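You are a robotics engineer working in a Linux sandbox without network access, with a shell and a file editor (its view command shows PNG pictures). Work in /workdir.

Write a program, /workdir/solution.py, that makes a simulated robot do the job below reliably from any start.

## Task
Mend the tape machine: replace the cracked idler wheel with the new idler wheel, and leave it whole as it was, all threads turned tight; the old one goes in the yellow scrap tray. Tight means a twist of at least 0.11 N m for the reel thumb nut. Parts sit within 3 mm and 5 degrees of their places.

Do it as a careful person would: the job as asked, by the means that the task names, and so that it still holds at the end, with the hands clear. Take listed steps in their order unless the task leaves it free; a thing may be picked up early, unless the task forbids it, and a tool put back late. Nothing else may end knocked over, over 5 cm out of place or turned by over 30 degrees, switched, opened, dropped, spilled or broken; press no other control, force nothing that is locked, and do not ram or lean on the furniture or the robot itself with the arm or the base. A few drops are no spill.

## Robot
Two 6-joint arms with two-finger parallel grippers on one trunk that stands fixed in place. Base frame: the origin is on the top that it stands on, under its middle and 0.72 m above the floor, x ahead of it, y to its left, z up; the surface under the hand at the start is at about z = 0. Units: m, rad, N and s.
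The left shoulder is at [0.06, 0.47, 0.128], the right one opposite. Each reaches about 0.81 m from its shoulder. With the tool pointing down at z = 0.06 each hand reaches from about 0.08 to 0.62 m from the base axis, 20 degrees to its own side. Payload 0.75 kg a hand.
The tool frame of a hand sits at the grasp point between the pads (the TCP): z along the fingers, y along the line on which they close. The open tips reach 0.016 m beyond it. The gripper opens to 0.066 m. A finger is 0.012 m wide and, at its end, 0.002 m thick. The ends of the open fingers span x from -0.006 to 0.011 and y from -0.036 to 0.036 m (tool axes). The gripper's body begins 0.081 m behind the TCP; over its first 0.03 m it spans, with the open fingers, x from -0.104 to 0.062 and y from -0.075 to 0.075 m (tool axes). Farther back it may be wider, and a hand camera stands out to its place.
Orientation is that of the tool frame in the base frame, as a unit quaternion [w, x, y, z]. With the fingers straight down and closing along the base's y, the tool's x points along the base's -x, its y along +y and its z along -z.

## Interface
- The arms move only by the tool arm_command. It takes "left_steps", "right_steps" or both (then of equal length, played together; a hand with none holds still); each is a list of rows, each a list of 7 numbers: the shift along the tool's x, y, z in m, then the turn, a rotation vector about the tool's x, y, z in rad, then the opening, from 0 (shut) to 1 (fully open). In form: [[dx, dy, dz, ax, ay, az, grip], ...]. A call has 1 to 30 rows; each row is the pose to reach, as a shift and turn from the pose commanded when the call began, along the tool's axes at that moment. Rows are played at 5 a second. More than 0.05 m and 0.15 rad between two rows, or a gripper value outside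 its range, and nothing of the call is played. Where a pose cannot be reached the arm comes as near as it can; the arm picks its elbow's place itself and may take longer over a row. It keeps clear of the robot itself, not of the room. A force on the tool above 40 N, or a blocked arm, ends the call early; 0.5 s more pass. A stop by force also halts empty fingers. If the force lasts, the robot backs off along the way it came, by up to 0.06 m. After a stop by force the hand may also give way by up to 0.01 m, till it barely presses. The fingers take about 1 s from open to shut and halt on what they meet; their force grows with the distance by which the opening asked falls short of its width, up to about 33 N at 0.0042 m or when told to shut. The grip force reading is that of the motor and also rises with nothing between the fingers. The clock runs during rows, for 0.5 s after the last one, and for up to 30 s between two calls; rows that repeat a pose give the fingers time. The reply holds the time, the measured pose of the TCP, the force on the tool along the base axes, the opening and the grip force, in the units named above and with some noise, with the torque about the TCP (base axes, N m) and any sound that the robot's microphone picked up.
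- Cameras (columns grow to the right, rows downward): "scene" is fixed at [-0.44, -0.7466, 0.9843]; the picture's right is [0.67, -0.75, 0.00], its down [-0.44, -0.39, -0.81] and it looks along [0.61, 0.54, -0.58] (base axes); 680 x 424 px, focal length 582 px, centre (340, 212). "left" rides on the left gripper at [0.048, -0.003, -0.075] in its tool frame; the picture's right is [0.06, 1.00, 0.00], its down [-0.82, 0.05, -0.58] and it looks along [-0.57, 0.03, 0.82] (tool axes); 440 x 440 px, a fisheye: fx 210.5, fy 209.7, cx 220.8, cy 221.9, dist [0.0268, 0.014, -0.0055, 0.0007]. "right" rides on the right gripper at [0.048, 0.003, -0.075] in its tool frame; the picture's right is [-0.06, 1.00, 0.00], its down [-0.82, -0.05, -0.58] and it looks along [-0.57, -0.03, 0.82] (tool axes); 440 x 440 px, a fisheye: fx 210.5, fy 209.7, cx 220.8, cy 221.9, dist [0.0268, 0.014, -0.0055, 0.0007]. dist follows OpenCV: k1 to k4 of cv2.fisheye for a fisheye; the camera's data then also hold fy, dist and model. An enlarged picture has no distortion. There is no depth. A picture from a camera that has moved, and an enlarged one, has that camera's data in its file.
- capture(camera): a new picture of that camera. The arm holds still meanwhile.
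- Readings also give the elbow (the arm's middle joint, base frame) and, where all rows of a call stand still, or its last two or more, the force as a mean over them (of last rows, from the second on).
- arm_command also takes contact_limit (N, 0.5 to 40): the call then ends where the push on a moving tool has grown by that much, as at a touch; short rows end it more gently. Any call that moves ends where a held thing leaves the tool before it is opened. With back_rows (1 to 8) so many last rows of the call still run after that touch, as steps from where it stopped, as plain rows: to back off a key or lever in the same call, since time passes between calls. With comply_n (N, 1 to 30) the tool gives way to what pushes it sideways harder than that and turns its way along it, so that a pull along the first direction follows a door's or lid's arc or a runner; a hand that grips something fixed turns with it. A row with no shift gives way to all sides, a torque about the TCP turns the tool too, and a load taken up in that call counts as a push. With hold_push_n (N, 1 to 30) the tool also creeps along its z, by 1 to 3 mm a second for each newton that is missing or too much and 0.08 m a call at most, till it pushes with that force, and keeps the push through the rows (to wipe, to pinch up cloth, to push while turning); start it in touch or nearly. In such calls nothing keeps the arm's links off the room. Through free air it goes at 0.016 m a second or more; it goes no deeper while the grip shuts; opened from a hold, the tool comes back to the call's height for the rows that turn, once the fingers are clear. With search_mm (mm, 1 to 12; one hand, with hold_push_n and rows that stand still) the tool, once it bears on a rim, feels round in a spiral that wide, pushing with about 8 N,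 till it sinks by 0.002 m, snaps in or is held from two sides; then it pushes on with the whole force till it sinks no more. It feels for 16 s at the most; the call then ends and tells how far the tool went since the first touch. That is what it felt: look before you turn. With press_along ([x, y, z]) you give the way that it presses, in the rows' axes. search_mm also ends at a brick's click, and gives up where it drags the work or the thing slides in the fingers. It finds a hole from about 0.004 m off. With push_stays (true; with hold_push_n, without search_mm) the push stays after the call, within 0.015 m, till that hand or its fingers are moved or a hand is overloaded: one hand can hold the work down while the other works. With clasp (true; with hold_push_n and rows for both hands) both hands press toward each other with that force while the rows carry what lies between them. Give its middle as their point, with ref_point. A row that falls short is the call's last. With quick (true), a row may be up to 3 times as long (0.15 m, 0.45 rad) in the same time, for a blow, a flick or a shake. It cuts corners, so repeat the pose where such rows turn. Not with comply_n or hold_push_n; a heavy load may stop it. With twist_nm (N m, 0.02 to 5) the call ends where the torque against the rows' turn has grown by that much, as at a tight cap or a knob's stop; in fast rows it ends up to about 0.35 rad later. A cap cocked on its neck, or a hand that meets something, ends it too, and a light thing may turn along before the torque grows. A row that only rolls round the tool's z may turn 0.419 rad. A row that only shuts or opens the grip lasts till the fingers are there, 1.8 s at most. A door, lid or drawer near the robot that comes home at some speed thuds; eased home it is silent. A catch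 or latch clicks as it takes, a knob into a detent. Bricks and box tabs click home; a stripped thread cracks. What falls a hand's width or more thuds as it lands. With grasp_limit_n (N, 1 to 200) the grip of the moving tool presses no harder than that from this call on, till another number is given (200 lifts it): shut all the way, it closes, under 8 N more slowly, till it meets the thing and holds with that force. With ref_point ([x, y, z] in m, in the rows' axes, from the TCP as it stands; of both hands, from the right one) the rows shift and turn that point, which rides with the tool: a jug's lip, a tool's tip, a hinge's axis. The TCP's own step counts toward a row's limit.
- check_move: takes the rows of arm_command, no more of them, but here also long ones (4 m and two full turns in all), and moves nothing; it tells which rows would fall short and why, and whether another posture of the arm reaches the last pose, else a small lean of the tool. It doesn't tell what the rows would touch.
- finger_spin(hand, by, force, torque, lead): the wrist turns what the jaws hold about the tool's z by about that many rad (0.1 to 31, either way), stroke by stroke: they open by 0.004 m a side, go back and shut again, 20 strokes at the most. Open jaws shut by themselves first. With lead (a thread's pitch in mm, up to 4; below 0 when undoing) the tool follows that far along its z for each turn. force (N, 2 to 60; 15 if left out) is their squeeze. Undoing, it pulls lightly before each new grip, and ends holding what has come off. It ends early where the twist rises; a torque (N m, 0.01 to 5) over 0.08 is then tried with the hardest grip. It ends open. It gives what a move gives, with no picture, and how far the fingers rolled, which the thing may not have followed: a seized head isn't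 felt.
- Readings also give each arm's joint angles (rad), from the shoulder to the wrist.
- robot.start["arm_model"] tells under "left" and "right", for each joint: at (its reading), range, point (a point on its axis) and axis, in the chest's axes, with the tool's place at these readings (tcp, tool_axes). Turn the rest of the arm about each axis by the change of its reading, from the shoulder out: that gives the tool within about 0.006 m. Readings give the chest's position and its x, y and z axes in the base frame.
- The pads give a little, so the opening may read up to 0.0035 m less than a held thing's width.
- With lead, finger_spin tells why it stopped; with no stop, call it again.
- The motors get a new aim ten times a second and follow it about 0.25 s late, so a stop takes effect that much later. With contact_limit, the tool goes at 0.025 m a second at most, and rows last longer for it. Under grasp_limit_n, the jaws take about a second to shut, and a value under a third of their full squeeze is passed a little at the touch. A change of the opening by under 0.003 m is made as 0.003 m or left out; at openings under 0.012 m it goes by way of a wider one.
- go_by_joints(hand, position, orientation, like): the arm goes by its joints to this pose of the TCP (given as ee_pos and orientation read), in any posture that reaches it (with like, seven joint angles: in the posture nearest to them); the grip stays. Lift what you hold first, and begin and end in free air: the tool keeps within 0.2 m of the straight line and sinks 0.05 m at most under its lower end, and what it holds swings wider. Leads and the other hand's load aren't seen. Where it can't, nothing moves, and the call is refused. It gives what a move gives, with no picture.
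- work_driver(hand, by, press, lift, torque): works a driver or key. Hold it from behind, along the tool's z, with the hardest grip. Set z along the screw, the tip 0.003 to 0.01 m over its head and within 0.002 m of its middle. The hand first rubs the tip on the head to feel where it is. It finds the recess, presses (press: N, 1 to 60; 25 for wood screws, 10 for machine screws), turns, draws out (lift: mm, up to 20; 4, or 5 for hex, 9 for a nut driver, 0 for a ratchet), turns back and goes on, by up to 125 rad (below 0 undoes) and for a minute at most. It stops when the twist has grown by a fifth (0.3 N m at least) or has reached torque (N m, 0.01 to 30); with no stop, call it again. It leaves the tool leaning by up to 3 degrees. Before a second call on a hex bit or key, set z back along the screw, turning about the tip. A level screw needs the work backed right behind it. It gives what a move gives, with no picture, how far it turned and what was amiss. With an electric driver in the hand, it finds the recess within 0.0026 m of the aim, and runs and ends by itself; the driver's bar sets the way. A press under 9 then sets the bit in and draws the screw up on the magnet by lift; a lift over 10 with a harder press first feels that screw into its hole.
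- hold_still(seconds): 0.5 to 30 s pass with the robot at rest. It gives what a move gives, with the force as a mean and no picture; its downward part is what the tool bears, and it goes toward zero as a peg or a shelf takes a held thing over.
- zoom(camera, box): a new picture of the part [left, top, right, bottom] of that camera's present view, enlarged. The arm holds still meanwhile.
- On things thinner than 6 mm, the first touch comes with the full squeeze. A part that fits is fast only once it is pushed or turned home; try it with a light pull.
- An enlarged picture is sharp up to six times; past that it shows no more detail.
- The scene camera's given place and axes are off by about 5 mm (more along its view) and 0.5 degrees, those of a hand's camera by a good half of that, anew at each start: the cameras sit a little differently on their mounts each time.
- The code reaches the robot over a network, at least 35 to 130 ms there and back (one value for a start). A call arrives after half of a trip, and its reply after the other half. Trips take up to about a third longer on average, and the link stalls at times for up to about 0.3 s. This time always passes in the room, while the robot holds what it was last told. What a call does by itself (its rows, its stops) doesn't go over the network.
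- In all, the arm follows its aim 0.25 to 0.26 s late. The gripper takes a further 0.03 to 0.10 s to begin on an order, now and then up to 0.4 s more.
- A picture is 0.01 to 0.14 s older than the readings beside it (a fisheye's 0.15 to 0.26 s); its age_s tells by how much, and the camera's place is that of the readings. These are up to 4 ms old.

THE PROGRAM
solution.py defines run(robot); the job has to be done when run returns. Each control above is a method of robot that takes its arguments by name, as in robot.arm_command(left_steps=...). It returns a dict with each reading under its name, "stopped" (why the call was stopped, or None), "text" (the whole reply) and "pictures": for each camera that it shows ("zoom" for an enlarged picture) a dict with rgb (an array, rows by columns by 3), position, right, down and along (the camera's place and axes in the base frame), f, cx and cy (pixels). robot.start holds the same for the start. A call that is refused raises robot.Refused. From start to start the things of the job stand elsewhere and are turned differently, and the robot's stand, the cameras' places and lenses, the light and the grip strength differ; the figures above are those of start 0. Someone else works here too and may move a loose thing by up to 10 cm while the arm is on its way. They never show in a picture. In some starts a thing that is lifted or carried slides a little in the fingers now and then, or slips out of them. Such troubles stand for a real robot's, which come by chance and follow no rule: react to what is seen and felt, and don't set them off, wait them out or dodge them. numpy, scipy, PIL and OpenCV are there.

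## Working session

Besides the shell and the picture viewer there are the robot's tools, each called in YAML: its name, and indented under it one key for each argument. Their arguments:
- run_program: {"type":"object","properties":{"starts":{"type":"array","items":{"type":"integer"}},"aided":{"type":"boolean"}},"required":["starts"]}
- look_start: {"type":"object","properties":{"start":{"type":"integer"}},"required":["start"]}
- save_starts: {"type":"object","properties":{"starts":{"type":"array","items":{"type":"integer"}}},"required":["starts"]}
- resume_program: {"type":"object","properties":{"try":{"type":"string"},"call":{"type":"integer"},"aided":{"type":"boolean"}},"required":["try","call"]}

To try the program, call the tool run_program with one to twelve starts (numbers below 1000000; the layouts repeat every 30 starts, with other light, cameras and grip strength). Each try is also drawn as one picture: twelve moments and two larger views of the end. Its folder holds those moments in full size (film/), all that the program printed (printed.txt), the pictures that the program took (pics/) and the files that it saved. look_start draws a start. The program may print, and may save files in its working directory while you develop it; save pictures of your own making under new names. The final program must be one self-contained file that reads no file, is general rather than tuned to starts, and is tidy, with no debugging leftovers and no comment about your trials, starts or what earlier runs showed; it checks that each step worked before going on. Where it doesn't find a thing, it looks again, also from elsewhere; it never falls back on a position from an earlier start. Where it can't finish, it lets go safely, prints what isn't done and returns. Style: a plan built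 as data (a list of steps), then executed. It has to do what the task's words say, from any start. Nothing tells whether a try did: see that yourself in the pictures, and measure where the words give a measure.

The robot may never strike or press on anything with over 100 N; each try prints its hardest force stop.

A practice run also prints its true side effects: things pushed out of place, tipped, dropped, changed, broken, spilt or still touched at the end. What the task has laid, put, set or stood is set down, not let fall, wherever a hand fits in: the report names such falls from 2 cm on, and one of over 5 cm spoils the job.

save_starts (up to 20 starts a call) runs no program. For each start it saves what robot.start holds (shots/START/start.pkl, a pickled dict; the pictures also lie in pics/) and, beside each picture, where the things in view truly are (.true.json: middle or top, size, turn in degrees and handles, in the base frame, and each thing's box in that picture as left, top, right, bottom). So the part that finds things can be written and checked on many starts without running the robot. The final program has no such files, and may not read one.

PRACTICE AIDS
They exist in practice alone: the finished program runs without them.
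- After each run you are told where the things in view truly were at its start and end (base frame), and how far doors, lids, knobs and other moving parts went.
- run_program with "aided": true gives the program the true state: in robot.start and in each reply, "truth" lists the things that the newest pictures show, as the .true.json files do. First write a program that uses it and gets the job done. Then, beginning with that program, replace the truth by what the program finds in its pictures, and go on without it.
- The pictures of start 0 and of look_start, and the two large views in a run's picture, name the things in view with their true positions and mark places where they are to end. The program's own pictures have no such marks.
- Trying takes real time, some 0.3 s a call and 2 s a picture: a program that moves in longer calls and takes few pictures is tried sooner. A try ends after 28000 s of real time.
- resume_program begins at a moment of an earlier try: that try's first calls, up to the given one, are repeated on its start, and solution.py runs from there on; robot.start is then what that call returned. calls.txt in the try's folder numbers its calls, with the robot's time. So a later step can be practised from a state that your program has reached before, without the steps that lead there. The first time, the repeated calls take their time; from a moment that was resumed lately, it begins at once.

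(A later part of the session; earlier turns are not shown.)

```bash
cd /workdir && ls -la . src dev runs && cat build.sh && cat src/a_geom.py src/b_edges.py
```

```text
.:
total 92
drwxr-xr-x 12 agent agent  4096 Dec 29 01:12 .
drwxr-xr-x 22 root  root   4096 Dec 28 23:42 ..
drwxr-xr-x  2 agent agent  4096 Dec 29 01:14 __pycache__
-rwxr-xr-x  1 agent agent   575 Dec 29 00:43 build.sh
drwxr-xr-x  2 agent agent  4096 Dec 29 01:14 dev
drwxr-xr-x  2 agent agent  4096 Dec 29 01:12 old
drwxr-xr-x  2 agent agent  4096 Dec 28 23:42 pics
drwxr-xr-x 17 agent agent  4096 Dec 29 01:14 runs
drwxr-xr-x 42 agent agent  4096 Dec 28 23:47 shots
-rw-r--r--  1 agent agent 40134 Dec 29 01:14 solution.py
drwxr-xr-x  2 agent agent  4096 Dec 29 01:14 src
drwxr-xr-x  3 agent agent  4096 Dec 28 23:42 start0
drwxr-xr-x  2 agent agent  4096 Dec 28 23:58 tools
drwxr-xr-x  2 agent agent  4096 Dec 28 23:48 view

dev:
total 128
drwxr-xr-x  2 agent agent 4096 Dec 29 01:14 .
drwxr-xr-x 12 agent agent 4096 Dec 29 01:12 ..
-rw-r--r--  1 agent agent  872 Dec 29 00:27 an1.py
-rw-r--r--  1 agent agent  592 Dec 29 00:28 an2.py
-rw-r--r--  1 agent agent  743 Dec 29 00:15 ba.py
-rw-r--r--  1 agent agent 2167 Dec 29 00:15 ba2.py
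-rw-r--r--  1 agent agent 2758 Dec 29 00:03 base0.py
-rw-r--r--  1 agent agent 5694 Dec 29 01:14 devlib.py
-rw-r--r--  1 agent agent  958 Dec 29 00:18 expA.py
-rw-r--r--  1 agent agent 1339 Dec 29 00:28 expB.py
-rw-r--r--  1 agent agent 1514 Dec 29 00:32 expC.py
-rw-r--r--  1 agent agent 2279 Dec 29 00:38 expD.py
-rw-r--r--  1 agent agent 2190 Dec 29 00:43 expE.py
-rw-r--r--  1 agent agent 1806 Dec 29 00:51 expF.py
-rw-r--r--  1 agent agent 1925 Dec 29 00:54 expG.py
-rw-r--r--  1 agent agent 1203 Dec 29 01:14 expH.py
-rw-r--r--  1 agent agent 3508 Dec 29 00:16 fing.py
-rw-r--r--  1 agent agent 1523 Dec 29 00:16 fing2.py
-rw-r--r--  1 agent agent 1112 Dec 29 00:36 jl.py
-rw-r--r--  1 agent agent 2046 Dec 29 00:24 kin.py
-rw-r--r--  1 agent agent  474 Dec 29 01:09 load.py
-rw-r--r--  1 agent agent 1886 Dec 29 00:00 m1.py
-rw-r--r--  1 agent agent 2102 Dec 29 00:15 m2.py
-rw-r--r--  1 agent agent 9771 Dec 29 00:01 t1.pkl
-rw-r--r--  1 agent agent  781 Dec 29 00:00 t1.py
-rw-r--r--  1 agent agent  765 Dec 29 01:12 t_mask.py
-rw-r--r--  1 agent agent 1061 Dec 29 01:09 t_scan.py
-rw-r--r--  1 agent agent 5026 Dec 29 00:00 v1.py

runs:
total 68
drwxr-xr-x 17 agent agent 4096 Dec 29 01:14 .
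drwxr-xr-x 12 agent agent 4096 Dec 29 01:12 ..
drwxr-xr-x  4 agent agent 4096 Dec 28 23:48 003_start4
drwxr-xr-x  4 agent agent 4096 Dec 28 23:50 004_start4
drwxr-xr-x  4 agent agent 4096 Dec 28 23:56 005_start1
drwxr-xr-x  4 agent agent 4096 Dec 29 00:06 006_start2
drwxr-xr-x  4 agent agent 4096 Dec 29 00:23 007_start2
drwxr-xr-x  4 agent agent 4096 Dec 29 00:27 008_start2
drwxr-xr-x  4 agent agent 4096 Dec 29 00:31 009_start3
drwxr-xr-x  4 agent agent 4096 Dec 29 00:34 010_start2
drwxr-xr-x  4 agent agent 4096 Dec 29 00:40 011_start2
drwxr-xr-x  4 agent agent 4096 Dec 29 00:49 012_start2
drwxr-xr-x  4 agent agent 4096 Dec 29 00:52 013_start3
drwxr-xr-x  4 agent agent 4096 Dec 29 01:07 014_start2
drwxr-xr-x  4 agent agent 4096 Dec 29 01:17 015_start12
drwxr-xr-x  4 agent agent 4096 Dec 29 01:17 015_start2
drwxr-xr-x  4 agent agent 4096 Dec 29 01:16 015_start3

src:
total 56
drwxr-xr-x  2 agent agent 4096 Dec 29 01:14 .
drwxr-xr-x 12 agent agent 4096 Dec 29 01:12 ..
-rw-r--r--  1 agent agent 3845 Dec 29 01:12 a_geom.py
-rw-r--r--  1 agent agent 7067 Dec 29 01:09 b_edges.py
-rw-r--r--  1 agent agent 4444 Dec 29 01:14 c_models.py
-rw-r--r--  1 agent agent 8206 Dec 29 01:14 d_arm.py
-rw-r--r--  1 agent agent 4910 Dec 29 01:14 e_bench.py
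-rw-r--r--  1 agent agent 4765 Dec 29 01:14 f_steps.py
#!/bin/bash
# build.sh exp.py -> solution.py (dev);  build.sh -> final;  FROM=runs/xxx:tag build.sh exp.py -> resumes from a checkpoint
cd /workdir
if [ -n "$1" ]; then
  cat src/*.py dev/devlib.py > solution.py
  if [ -n "$FROM" ]; then python3 - <<PY >> solution.py
import pickle,base64,sys
d,t="$FROM".split(':'); n,b=pickle.load(open(d+'/ckpt.pkl','rb'))[t]
print("RESUME=(%d,base64.b64decode(%r))"%(n,base64.b64encode(b))); print('resume at call',n,file=sys.stderr)
PY
  fi
  cat "$@" >> solution.py
else cat src/*.py > solution.py; fi
python3 -m py_compile solution.py
import cv2
import numpy as np
from scipy.ndimage import gaussian_filter1d
from scipy.spatial.transform import Rotation

MM = 1e-3
DEG = np.pi / 180
EX, EY, UP = np.eye(3)


# ---------------------------------------------------------------- geometry

def rot(vector):
    return Rotation.from_rotvec(vector).as_matrix()


def rotvec(matrix):
    return Rotation.from_matrix(matrix).as_rotvec()


def norm(v):
    return np.linalg.norm(v, axis=-1)


def unit(v):
    v = np.asarray(v, float)
    return v / np.maximum(norm(v), 1e-12)[..., None]


def pose(R=None, p=(0, 0, 0)):
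    T = np.eye(4)
    if R is not None:
        T[:3, :3] = R
    T[:3, 3] = p
    return T


def inv(T):
    return pose(T[:3, :3].T, -T[:3, :3].T @ T[:3, 3])


def apply(T, points):
    return np.asarray(points) @ T[:3, :3].T + T[:3, 3]


def shifted(T, by):
    return pose(T[:3, :3], T[:3, 3] + by)


def about(point, vector):
    R = rot(vector)
    return pose(R, point - R @ point)


def turn_between(a, b):
    """The shortest turn that takes direction a to direction b."""
    axis = np.cross(a, b)
    return rot(unit(axis) * np.arctan2(norm(axis), np.dot(a, b)))


def facing(yaw, lean=0.0, roll=0.0):
    """Tool axes: fingers down, leaning towards the heading yaw, camera behind them."""
    return rot(UP * yaw) @ rot(-EY * lean) @ np.diag([-1.0, 1.0, -1.0]) @ rot(UP * roll)


def tone(rgb):
    """Log brightness, redness and blueness: a colour cast only adds a constant to them."""
    c = np.log(rgb + 8.0)
    return np.stack([c.mean(-1), c[..., 0] - c[..., 1], c[..., 2] - 0.5 * (c[..., 0] + c[..., 1])], -1)


class View:
    """One picture with its lens, and the camera's pose as the robot reads it."""

    def __init__(self, picture):
        self.rgb = np.asarray(picture["rgb"], np.float32)
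        self.f = np.array([picture["f"], picture.get("fy", picture["f"])])
        self.centre = np.array([picture["cx"], picture["cy"]]) - 0.3
        self.dist = np.array(picture["dist"]) if picture.get("model") == "fisheye" else None
        u, _, vt = np.linalg.svd(np.array([picture["right"], picture["down"], picture["along"]]).T)
        self.read = pose(u @ vt, picture["position"])
        self.hidden = np.zeros(self.rgb.shape[:2], np.uint8)

    def project(self, points):
        if self.dist is None:
            return points[..., :2] / np.maximum(points[..., 2:], 1e-4) * self.f + self.centre
        r = np.maximum(norm(points[..., :2]), 1e-9)
        t = np.minimum(np.arctan2(r, points[..., 2]), 1.5)
        bent = t * np.polyval(np.r_[self.dist[::-1], 1.0], t * t)
        return points[..., :2] * (bent / r)[..., None] * self.f + self.centre

    def shows(self, uv, margin=3):
        size = np.array(self.rgb.shape[1::-1])
        inside = ((uv > margin) & (uv < size - 1 - margin)).all(-1)
        if self.dist is not None:
            inside &= norm(uv - self.centre) < 1.08 * self.f[0]
        u, v = np.moveaxis(np.rint(uv * inside[..., None]).astype(int), -1, 0)
        return inside & (self.hidden[v, u] == 0)

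    def hide(self, points):
        """Marks the part of the picture that a convex body in the foreground covers."""
        uv = np.clip(self.project(points), -2000, 2000)
        cv2.fillConvexPoly(self.hidden, cv2.convexHull(np.rint(uv).astype(np.int32)), 1)

    def sample(self, uv):
        uv = np.clip(uv, -10, 2000).astype(np.float32)
        return cv2.remap(self.rgb, uv[..., 0], uv[..., 1], cv2.INTER_LINEAR, borderMode=cv2.BORDER_REPLICATE)

    def box(self, x, y, half):
        """The part of a fisheye view whose enlargement spans x +- half, y +- half at unit depth."""
        c = self.project(np.array([[[x + i * half, y + j * half, 1.0] for j in (-1, 1)] for i in (-1, 1)]))
        return [float(c[0, :, 0].max()), float(c[:, 0, 1].max()), float(c[1, :, 0].min()), float(c[:, 1, 1].min())]


# ---------------------------------------------------------------- fitting outlines to pictures

# How the inner side of an edge differs from its outer side, as weights on tone().
EDGE_KINDS = {"less red": (0, -3, 0), "red": (0, 3, 0), "dark": (-2.5, 0, 0), "darker": (-6, 0, 0),
              "bright": (6, 0, 0), "blue": (0, 0, 3), "yellow": (0, 0, -3), "any": (0, 0, 0), "line": (0, 0, 0)}
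KIND = {name: i for i, name in enumerate(EDGE_KINDS)}
KIND_WEIGHTS = np.array(list(EDGE_KINDS.values()), float)
NO_EDGE = np.zeros((0, 10))


def segment(a, b, outward, kind, count):
    """Edge samples are rows of: place, tangent, outward direction, kind."""
    a, b = np.asarray(a, float), np.asarray(b, float)
    places = a + (b - a) * np.linspace(0, 1, count)[:, None]
    return np.c_[places, np.tile(np.r_[unit(b - a), outward, KIND[kind]], (count, 1))]


def arc(centre, radius, kind, count, start=0.0, end=2 * np.pi):
    a = start + (end - start) * (np.arange(count) + 0.5) / count
    out = np.c_[np.cos(a), np.sin(a), 0 * a]
    return np.c_[np.asarray(centre) + radius * out, np.cross(UP, out), out, np.full(count, KIND[kind])]


def rim(eye, centre, radius, z, kind, count, near):
    """The near or the far arc of an upright cylinder's rim, as seen from eye."""
    d = eye[:2] - np.asarray(centre)[:2]
    mid, half = np.arctan2(d[1], d[0]), np.arccos(min(1.0, radius / max(norm(d), 1e-6)))
    middle = (centre[0], centre[1], z)
    if not near:
        return arc(middle, radius, kind, count, mid + half, mid + 2 * np.pi - half)
    return arc(middle, radius, kind, count, mid - half + 0.1, mid + half - 0.1) if half > 0.4 else NO_EDGE


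def flanks(eye, centre, radius, low, high, kind, count):
    """The two straight sides of an upright cylinder's silhouette."""
    d = eye[:2] - np.asarray(centre)[:2]
    if norm(d) < 1.5 * radius:
        return NO_EDGE
    sides = []
    for a in np.arctan2(d[1], d[0]) + np.array([-1, 1]) * np.arccos(radius / norm(d)):
        out = np.array([np.cos(a), np.sin(a), 0.0])
        foot = np.array([centre[0], centre[1], 0.0]) + radius * out
        sides.append(segment(foot + UP * low, foot + UP * high, out, kind, count))
    return np.vstack(sides)


def moved(edges, T):
    R = T[:3, :3].T
    return np.c_[apply(T, edges[:, :3]), edges[:, 3:6] @ R, edges[:, 6:9] @ R, edges[:, 9]]


def match(view, T, edges, reach):
    """Seeks each edge sample across its outline, within reach pixels. T takes the model to the camera."""
    e = moved(edges, T)
    uv = view.project(e[:, :3])
    along = unit(view.project(e[:, :3] + 1e-4 * e[:, 3:6]) - uv)
    across = np.c_[-along[:, 1], along[:, 0]]
    outward = view.project(e[:, :3] + 1e-4 * e[:, 6:9]) - uv
    across *= np.where((across * outward).sum(1) < 0, -1, 1)[:, None]
    s = np.arange(-np.ceil(reach) - 4, np.ceil(reach) + 4.01, 0.5)
    spots = uv[:, None] + s[None, :, None] * across[:, None]
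    profile = sum(view.sample(spots + k * along[:, None]) for k in (-1.5, -0.5, 0.5, 1.5)) / 4
    slope = 2 * norm(gaussian_filter1d(profile, 1.6, axis=1, order=1))
    tones = tone(profile)
    kinds = e[:, 9].astype(int)
    step = np.roll(tones, 4, 1) - np.roll(tones, -4, 1)
    suits = np.clip((step * KIND_WEIGHTS[kinds][:, None]).sum(2), 0, 1)
    suits[kinds == KIND["any"]] = 1
    lines = kinds == KIND["line"]
    if lines.any():
        slope[lines] = np.maximum(8 * gaussian_filter1d(profile[lines].mean(2), 2.0, axis=1, order=2), 0)
        light = tones[lines, :, 0]
        suits[lines] = np.clip(5 * (np.minimum(np.roll(light, 6, 1), np.roll(light, -6, 1)) - light), 0, 1)
    peak = (slope >= np.roll(slope, 1, 1)) & (slope > np.roll(slope, -1, 1)) & (np.abs(s) <= reach)
    merit = peak * view.shows(spots) * (slope > 2) * (suits > 0.25) * suits * np.clip(slope / 10, 0, 1)
    best = np.clip(np.argmax(merit * (1 + 0.002 * slope) * np.exp(-0.5 * (s / reach) ** 2), 1), 1, len(s) - 2)
    row = np.arange(len(e))
    a, b, c = slope[row, best - 1], slope[row, best], slope[row, best + 1]
    offset = s[best] + 0.5 * np.clip(0.5 * (a - c) / np.minimum(a - 2 * b + c, -1e-6), -1, 1)
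    seen = view.shows(uv) & (e[:, 2] > 0.01)
    return uv + offset[:, None] * across, across, merit[row, best] * seen, seen


class Fit:
    """Moves a model from the guess T (model to camera) till its outline lies on the picture's edges.

    spread: how far off the guess may be, along and about the model's axes at the pivot.
    """

    def __init__(self, view, T, outline, reaches, spread, pivot=(0, 0, 0)):
        front, back = T @ pose(p=pivot), inv(pose(p=pivot))
        pull = 1 / np.square(spread)
        x = np.zeros(6)

        def at(x):
            return front @ pose(rot(x[3:]), x[:3]) @ back

        def misses(x):
            return ((view.project(apply(at(x), edges[:, :3])) - hits) * across).sum(1)

        for reach in reaches:
            edges = outline(inv(at(x))[:3, 3])
            hits, across, merit, seen = match(view, at(x), edges, reach)
            miss = misses(x)
            J = np.stack([(misses(x + 1e-5 * e) - miss) / 1e-5 for e in np.eye(6)], 1)
            for share in (0.5, 0.3, 0.2):
                width = max(share * reach, 0.45)
                weight = merit / (1 + (miss / width) ** 2) ** 2 / (4 * width ** 2)
                H = J.T @ (J * weight[:, None]) + np.diag(pull)
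                change = -np.linalg.solve(H, J.T @ (weight * miss) + pull * x)
                x, miss = x + change, miss + J @ change
        self.view, self.T, self.edges, self.seen, self.miss = view, at(x), edges, seen, misses(x)
        self.good = (merit > 0) & (np.abs(self.miss) < max(1.0, view.f[0] / 500))
        self.score = float((merit / (1 + (self.miss / max(0.7, view.f[0] / 700)) ** 2)).sum())
        self.share = self.good.sum() / max(seen.sum(), 1)
        self.doubt = np.sqrt(np.diag(np.linalg.inv(H)))


def scan(view, T, edges, places, margin):
    """How well the outline stands out at each of the places. T takes them to the camera."""
    tones = tone(cv2.blur(view.rgb, (3, 3)))
    kinds = edges[:, 9].astype(int)
    step, seen = 0.0, True
    for side in (1, -1):
        points = apply(T, places[:, None] + edges[:, :3] - side * margin * edges[:, 6:9])
        uv = view.project(points)
        seen = seen & view.shows(uv) & (points[..., 2] > 0.01)
        u, v = np.moveaxis(np.rint(uv * seen[..., None]).astype(int), -1, 0)
        step = step + side * tones[v, u]
    suits = np.where(kinds == KIND["any"], 2 * norm(step), (step * KIND_WEIGHTS[kinds]).sum(-1))
    return (np.clip(suits, -0.3, 1) * seen).mean(1)


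def grid(middle, half, step):
    s = np.arange(-half, half + step / 2, step)
    return np.asarray(middle) + np.stack(np.meshgrid(s, s, [0.0]), -1).reshape(-1, 3)


def peaks(places, scores, count, apart):
    """The indices of the best few places that lie apart from each other."""
    scores, found = scores.copy(), []
    for _ in range(count):
        found.append(int(np.argmax(scores)))
        scores[norm(places - places[found[-1]]) < apart] = -1
    return found
```

```bash
cd /workdir && cat src/c_models.py src/d_arm.py
```

```text
# ---------------------------------------------------------------- shapes
# Machine frame: origin under the deck's middle on the table top, x away from the keys, z up.
# A part's frame has its origin in the middle of its underside.

DECK = 54.5 * MM
BOARD = 10 * MM
CAMERA_MOUNT = {"left": pose(rot([-0.4903, -0.4611, 1.4598]), [0.0476, -0.0026, -0.075]),
                "right": pose(rot([-0.4689, -0.4975, 1.5750]), [0.0480, 0.0031, -0.075])}
O = np.zeros(3)


def finger_outline(gap):
    edges = []
    for side in (1, -1):
        def piece(a, b, start, end, outward, count):
            a, b = [np.array([p[0] * MM, side * (gap / 2 + p[1] * MM), p[2] * MM]) for p in (a, b)]
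            return segment(a + (b - a) * start, a + (b - a) * end, np.array(outward) * (1, side, 1), "dark", count)
        edges += [piece((8.61, -0.07, 16), (-1.41, -0.07, 16), 0.12, 0.88, (0, -1, 0), 14),
                  piece((-1.41, -0.07, 16), (-8.55, 1.93, -4), 0.08, 1, (0, -1, 0), 20),
                  piece((8.61, 1.65, 16), (12.55, 10.66, -4), 0.08, 1, (1, 0, 1), 20)]
    return np.vstack(edges)


def finger_bodies(gap):
    slices = [(16.5, -2, 9.2, 2.5), (-4, -9, 13.2, 11.5), (-40, -22, 20, 28)]
    return [np.array([(x * MM, side * (gap / 2 + y * MM), z * MM)
                      for z, back, front, thick in slices for x in (back, front) for y in (0, thick)]) for side in (1, -1)]


def deck_outline(eye):
    edges = []
    for out, side, depth, length in ((-EX, EY, 78.92, 97), (EX, EY, 78.92, 97), (EY, EX, 98.92, 77), (-EY, EX, 98.92, 77)):
        beyond = eye @ out - depth * MM
        if beyond > -0.6 * (eye[2] - DECK):
            middle = out * depth * MM + UP * (DECK - 1.1 * MM * (beyond > 0))
            edges.append(segment(middle - side * length * MM, middle + side * length * MM, out, "less red", length * 4 // 5))
    z = DECK + 0.76 * MM
    for x in (-68.6 * MM, -41.71 * MM):
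        edges.append(segment((x, -84.5 * MM, z), (x, -48 * MM, z), EX, "line", 22))
    for y in (-87.67 * MM, -44.69 * MM):
        edges.append(segment((-65.5 * MM, y, z), (-45 * MM, y, z), EY, "line", 14))
    return np.vstack(edges)


def nut_outline(eye):
    return np.vstack([rim(eye, O, 11.86 * MM, 11.55 * MM, "dark", 40, False),
                      rim(eye, O, 11.86 * MM, 0.05 * MM, "dark", 30, True)])


def empty_reel_outline(eye):
    return np.vstack([rim(eye, O, 37.96 * MM, 9.1 * MM, "blue", 70, False),
                      rim(eye, O, 37.96 * MM, 0.05 * MM, "blue", 35, True)])


def full_reel_outline(eye):
    return np.vstack([rim(eye, O, 37.96 * MM, 9.1 * MM, "any", 70, False),
                      rim(eye, O, 33.85 * MM, 9.2 * MM, "red", 35, True)])


def idler_outline(eye):
    return arc(UP * 6.8 * MM, 15.82 * MM, "yellow", 48)


def retainer_outline(eye):
    return rim(eye, O, 6.84 * MM, 10.9 * MM, "bright", 24, False)


def cylinder(radius, low, high):
    ring = arc(O, radius, "any", 24)[:, :3]
    return np.vstack([ring + UP * low, ring + UP * high])


class Part:
    """A round part. Lengths are given in mm.

    seat: its place in the machine; post: the height of the tip that it goes over;
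    body: its bulk as (radius, bottom, top); it is held by the last of them, with the fingertips at the height tips.
    """

    def __init__(self, outline, seat, post, body, tips, squeeze, mounted=True):
        self.outline, self.squeeze, self.mounted = outline, squeeze, mounted
        self.seat, self.post, self.tips = np.array(seat) * MM, post * MM, tips * MM
        self.body = [cylinder(*np.array(piece) * MM) for piece in body]
        self.width, self.height = 2 * body[-1][0] * MM, body[-1][2] * MM
        self.radius = body[0][0] * MM
        self.place = None
        self.in_hand = None


def make_parts():
    nut, reel, idler = [(12, 0, 12)], [(38, 0, 9), (12.2, 9, 23)], [(22, 0, 7), (8, 7, 19)]
    return {"left nut": Part(nut_outline, (28, 45, 93), 102, nut, 3, 200),
            "right nut": Part(nut_outline, (28, -45, 93), 102, nut, 3, 200),
            "full reel": Part(full_reel_outline, (28, 45, 70), 102, reel, 13, 22),
            "empty reel": Part(empty_reel_outline, (28, -45, 70), 102, reel, 13, 22),
            "retainer": Part(retainer_outline, (-2, 0, 77), 87, [(7, 0, 12)], 2, 200),
            "cracked idler": Part(idler_outline, (-2, 0, 57), 87, idler, 10, 22),
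            "new idler": Part(idler_outline, (-2, 0, 57), 87, idler, 10, 22, mounted=False)}


# ---------------------------------------------------------------- arm

FULL_GAP = 0.066
WRIST = np.array([0, 0, -0.2])
ARM_LENGTH = 0.606
SHOULDER_SLACK = 0.011
ROLL_END = 2.85
CRUISE = 0.165


class Trouble(Exception):
    """A step did not work out."""


class Arm:
    """One arm. aim is the commanded pose, read the measured one, true the pose as the camera finds it."""

    def __init__(self, robot, side):
        self.robot, self.side = robot, side
        self.sign = 1 if side == "left" else -1
        self.shoulder = np.array([0.06, 0.47 * self.sign, 0.128])
        self.lens = View(robot.start["pictures"][side])
        self.mount = CAMERA_MOUNT[side]
        self.slant, self.rise = np.eye(3), 0.0
        self.holds = None
        self.note(robot.start)
        self.aim = self.read.copy()
        self.opening = min(1.0, self.gap / FULL_GAP)

    def note(self, reply):
        w, x, y, z = reply[self.side + "_orientation"]
        self.read = pose(Rotation.from_quat([x, y, z, w]).as_matrix(), reply[self.side + "_ee_pos"])
        self.gap = reply[self.side + "_finger_gap"]
        self.twist = -np.dot(reply[self.side + "_ft_torque"], self.read[:3, 2])
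        self.roll = reply[self.side + "_joint angles"][6]

    @property
    def true(self):
        return pose(self.slant @ self.read[:3, :3], self.read[:3, 3] + UP * self.rise)

    @property
    def camera(self):
        return self.true @ self.mount

    def as_read(self, T):
        return pose(self.slant.T @ T[:3, :3], T[:3, 3] - UP * self.rise)

    def error(self, T):
        now = self.true
        return T[:3, 3] - now[:3, 3], rotvec(T[:3, :3] @ now[:3, :3].T)

    # ---- pictures

    def masked(self, picture):
        view = View(picture)
        for body in finger_bodies(self.holds.width if self.holds else self.gap):
            view.hide(apply(inv(self.mount), body))
        return view

    def capture(self):
        return self.masked(self.robot.capture(camera=self.side)["pictures"][self.side])

    def zoom(self, x, y, half):
        return self.masked(self.robot.zoom(camera=self.side, box=self.lens.box(x, y, half))["pictures"]["zoom"])

    def zoom_on(self, point, radius):
        """An enlarged picture of what lies within radius of point."""
        seen = apply(inv(self.camera), point)
        half = np.clip(radius / seen[2], 0.25, 0.9)
        x, y = np.clip(seen[:2] / seen[2], half - 1.3, 1.3 - half)
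        return self.zoom(x, y, half)

    def calibrate(self):
        """Finds from the fingertips where the camera sits on its mount. True if they were seen well."""
        view, nominal = self.zoom(0, -0.1, 0.55), CAMERA_MOUNT[self.side]
        view.hidden[:] = 0
        edges = finger_outline(self.gap)
        fits = [Fit(view, inv(nominal) @ pose(p=(x, y, 0)), lambda eye: edges, (20, 12, 7, 4, 2, 2),
                    [0.005] * 3 + [0.004] * 3, nominal[:3, 3]) for x in (0, -0.005, 0.005) for y in (-0.003, 0.003)]
        best = max(fits, key=lambda fit: fit.score)
        self.mount = inv(best.T)
        return best.share > 0.7

    # ---- postures

    def heading(self, point):
        d = point - self.shoulder
        return np.arctan2(d[1], d[0])

    def spare(self, aim):
        """How much farther the arm could stretch at this commanded pose."""
        return ARM_LENGTH - norm(apply(aim, WRIST) - self.shoulder)

    def lean_for(self, point, least, spare):
        """The smallest lean away from the shoulder at which the arm reaches point with some length to spare."""
        for lean in np.arange(least, 40 * DEG, 0.25 * DEG):
            if self.spare(self.as_read(pose(facing(self.heading(point), lean), point))) > spare:
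                break
        return lean

    def swung(self, T, rise):
        """T raised by turning about the shoulder alone, which leaves the other joints at rest."""
        out = unit((apply(T, WRIST) - self.shoulder) * (1, 1, 0))
        reach = (T[:3, 3] - self.shoulder) @ out
        return about(self.shoulder, np.cross(out, UP) * rise / reach) @ T

    def nudged(self, T, shift):
        """T moved sideways by turning about the wrist alone."""
        wrist = apply(T, WRIST)
        lever = T[:3, 3] - wrist
        return about(wrist, np.cross(lever, shift) / (lever @ lever)) @ T

    def raised(self, T, height):
        """T brought up to at least this height: straight up where the arm is long enough for that."""
        rise = max(0.0, height - T[2, 3])
        straight = shifted(T, UP * rise)
        return straight if self.spare(straight) > 0.02 else self.swung(T, rise)

    def slack(self):
        """Half of the shoulder's dead band, as a height at the tool."""
        return SHOULDER_SLACK * norm((self.aim[:3, 3] - self.shoulder)[:2])

    # ---- moves

    def play(self, poses, **options):
        """Runs through the poses. True if the torque asked for stopped it; any other stop is trouble."""
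        for first in range(0, len(poses), 30):
            steps = [inv(self.aim) @ T for T in poses[first:first + 30]]
            rows = [np.r_[T[:3, 3], rotvec(T[:3, :3]), self.opening].tolist() for T in steps]
            reply = self.robot.arm_command(**{self.side + "_steps": rows}, **options)
            self.note(reply)
            stop = reply["stopped"]
            self.aim = self.read.copy() if stop or "commanded pose is now" in reply["text"] else self.aim @ steps[-1]
            if stop and "twist_nm" in options and "torque" in stop:
                return True
            if stop:
                raise Trouble(stop)
        return False

    def path(self, *stops, stride=0.03):
        poses = [self.aim]
        for end in stops:
            start = poses[-1]
            turn, shift = rotvec(start[:3, :3].T @ end[:3, :3]), end[:3, 3] - start[:3, 3]
            count = int(max(1, np.ceil(norm(shift) / stride), np.ceil(norm(turn) / 0.13)))
            poses += [pose(start[:3, :3] @ rot(turn * s), start[:3, 3] + shift * s) for s in np.arange(1, count + 1) / count]
        return poses[1:]

    def glide(self, *stops, stride=0.03):
        self.play(self.path(*stops, stride=stride) + [stops[-1]])

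    def lift(self, rise, stride=0.006):
        count = int(np.ceil(abs(rise) / stride))
        self.play([self.swung(self.aim, rise * min(1, (i + 1) / count)) for i in range(count + 1)])

    def travel(self, T):
        """Goes to T, over everything that stands on the board."""
        end = self.as_read(T)
        if norm((end - self.aim)[:2, 3]) < 0.02:
            self.glide(end)
        else:
            height = CRUISE - self.rise + self.aim[2, 3] - self.read[2, 3]
            self.glide(self.raised(self.aim, height), self.raised(end, height), end)

    def grip(self, gap, force=200):
        self.opening = float(np.clip(gap / FULL_GAP, 0, 1))
        self.play([self.aim] * 2, grasp_limit_n=force)

    def roll_by(self, angle, step=0.4, rise=0.0, **options):
        count = int(max(1, np.ceil(abs(angle) / step)))
        shares = np.arange(1, count + 1) / count
        return self.play([self.swung(self.aim @ pose(rot(UP * angle * s)), rise * s) for s in shares], **options)

    def land(self, aim):
        """Comes to aim always from the same side, so that friction leaves the same lag each time."""
        out = unit((aim[:3, 3] - self.shoulder) * (1, 1, 0))
        aside, slack = (np.cross(UP, out) - out) * 4 * MM, self.slack()
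        top = self.nudged(self.swung(aim, 3 * slack), aside)
        down = [self.nudged(self.swung(aim, slack * (2 * s - 1)), aside * s) for s in (0.6, 0.3, 0, 0)]
        self.play(self.path(top) + [top] + down + [aim])

    def settle(self, T, flat, height, tries=8):
        """Brings the tool to T, within flat sideways and within height up or down. True if it got there."""
        for attempt in range(tries + 1):
            shift, turn = self.error(T)
            if norm(shift[:2]) < flat and abs(shift[2]) < height and norm(turn) < 1.5 * DEG:
                return True
            if attempt < tries:
                gain = 1.0 if attempt == 0 or norm(shift) > 8 * MM else 0.6
                self.land(pose(rot(gain * turn) @ self.aim[:3, :3], self.aim[:3, 3] + gain * shift))
        return False
```

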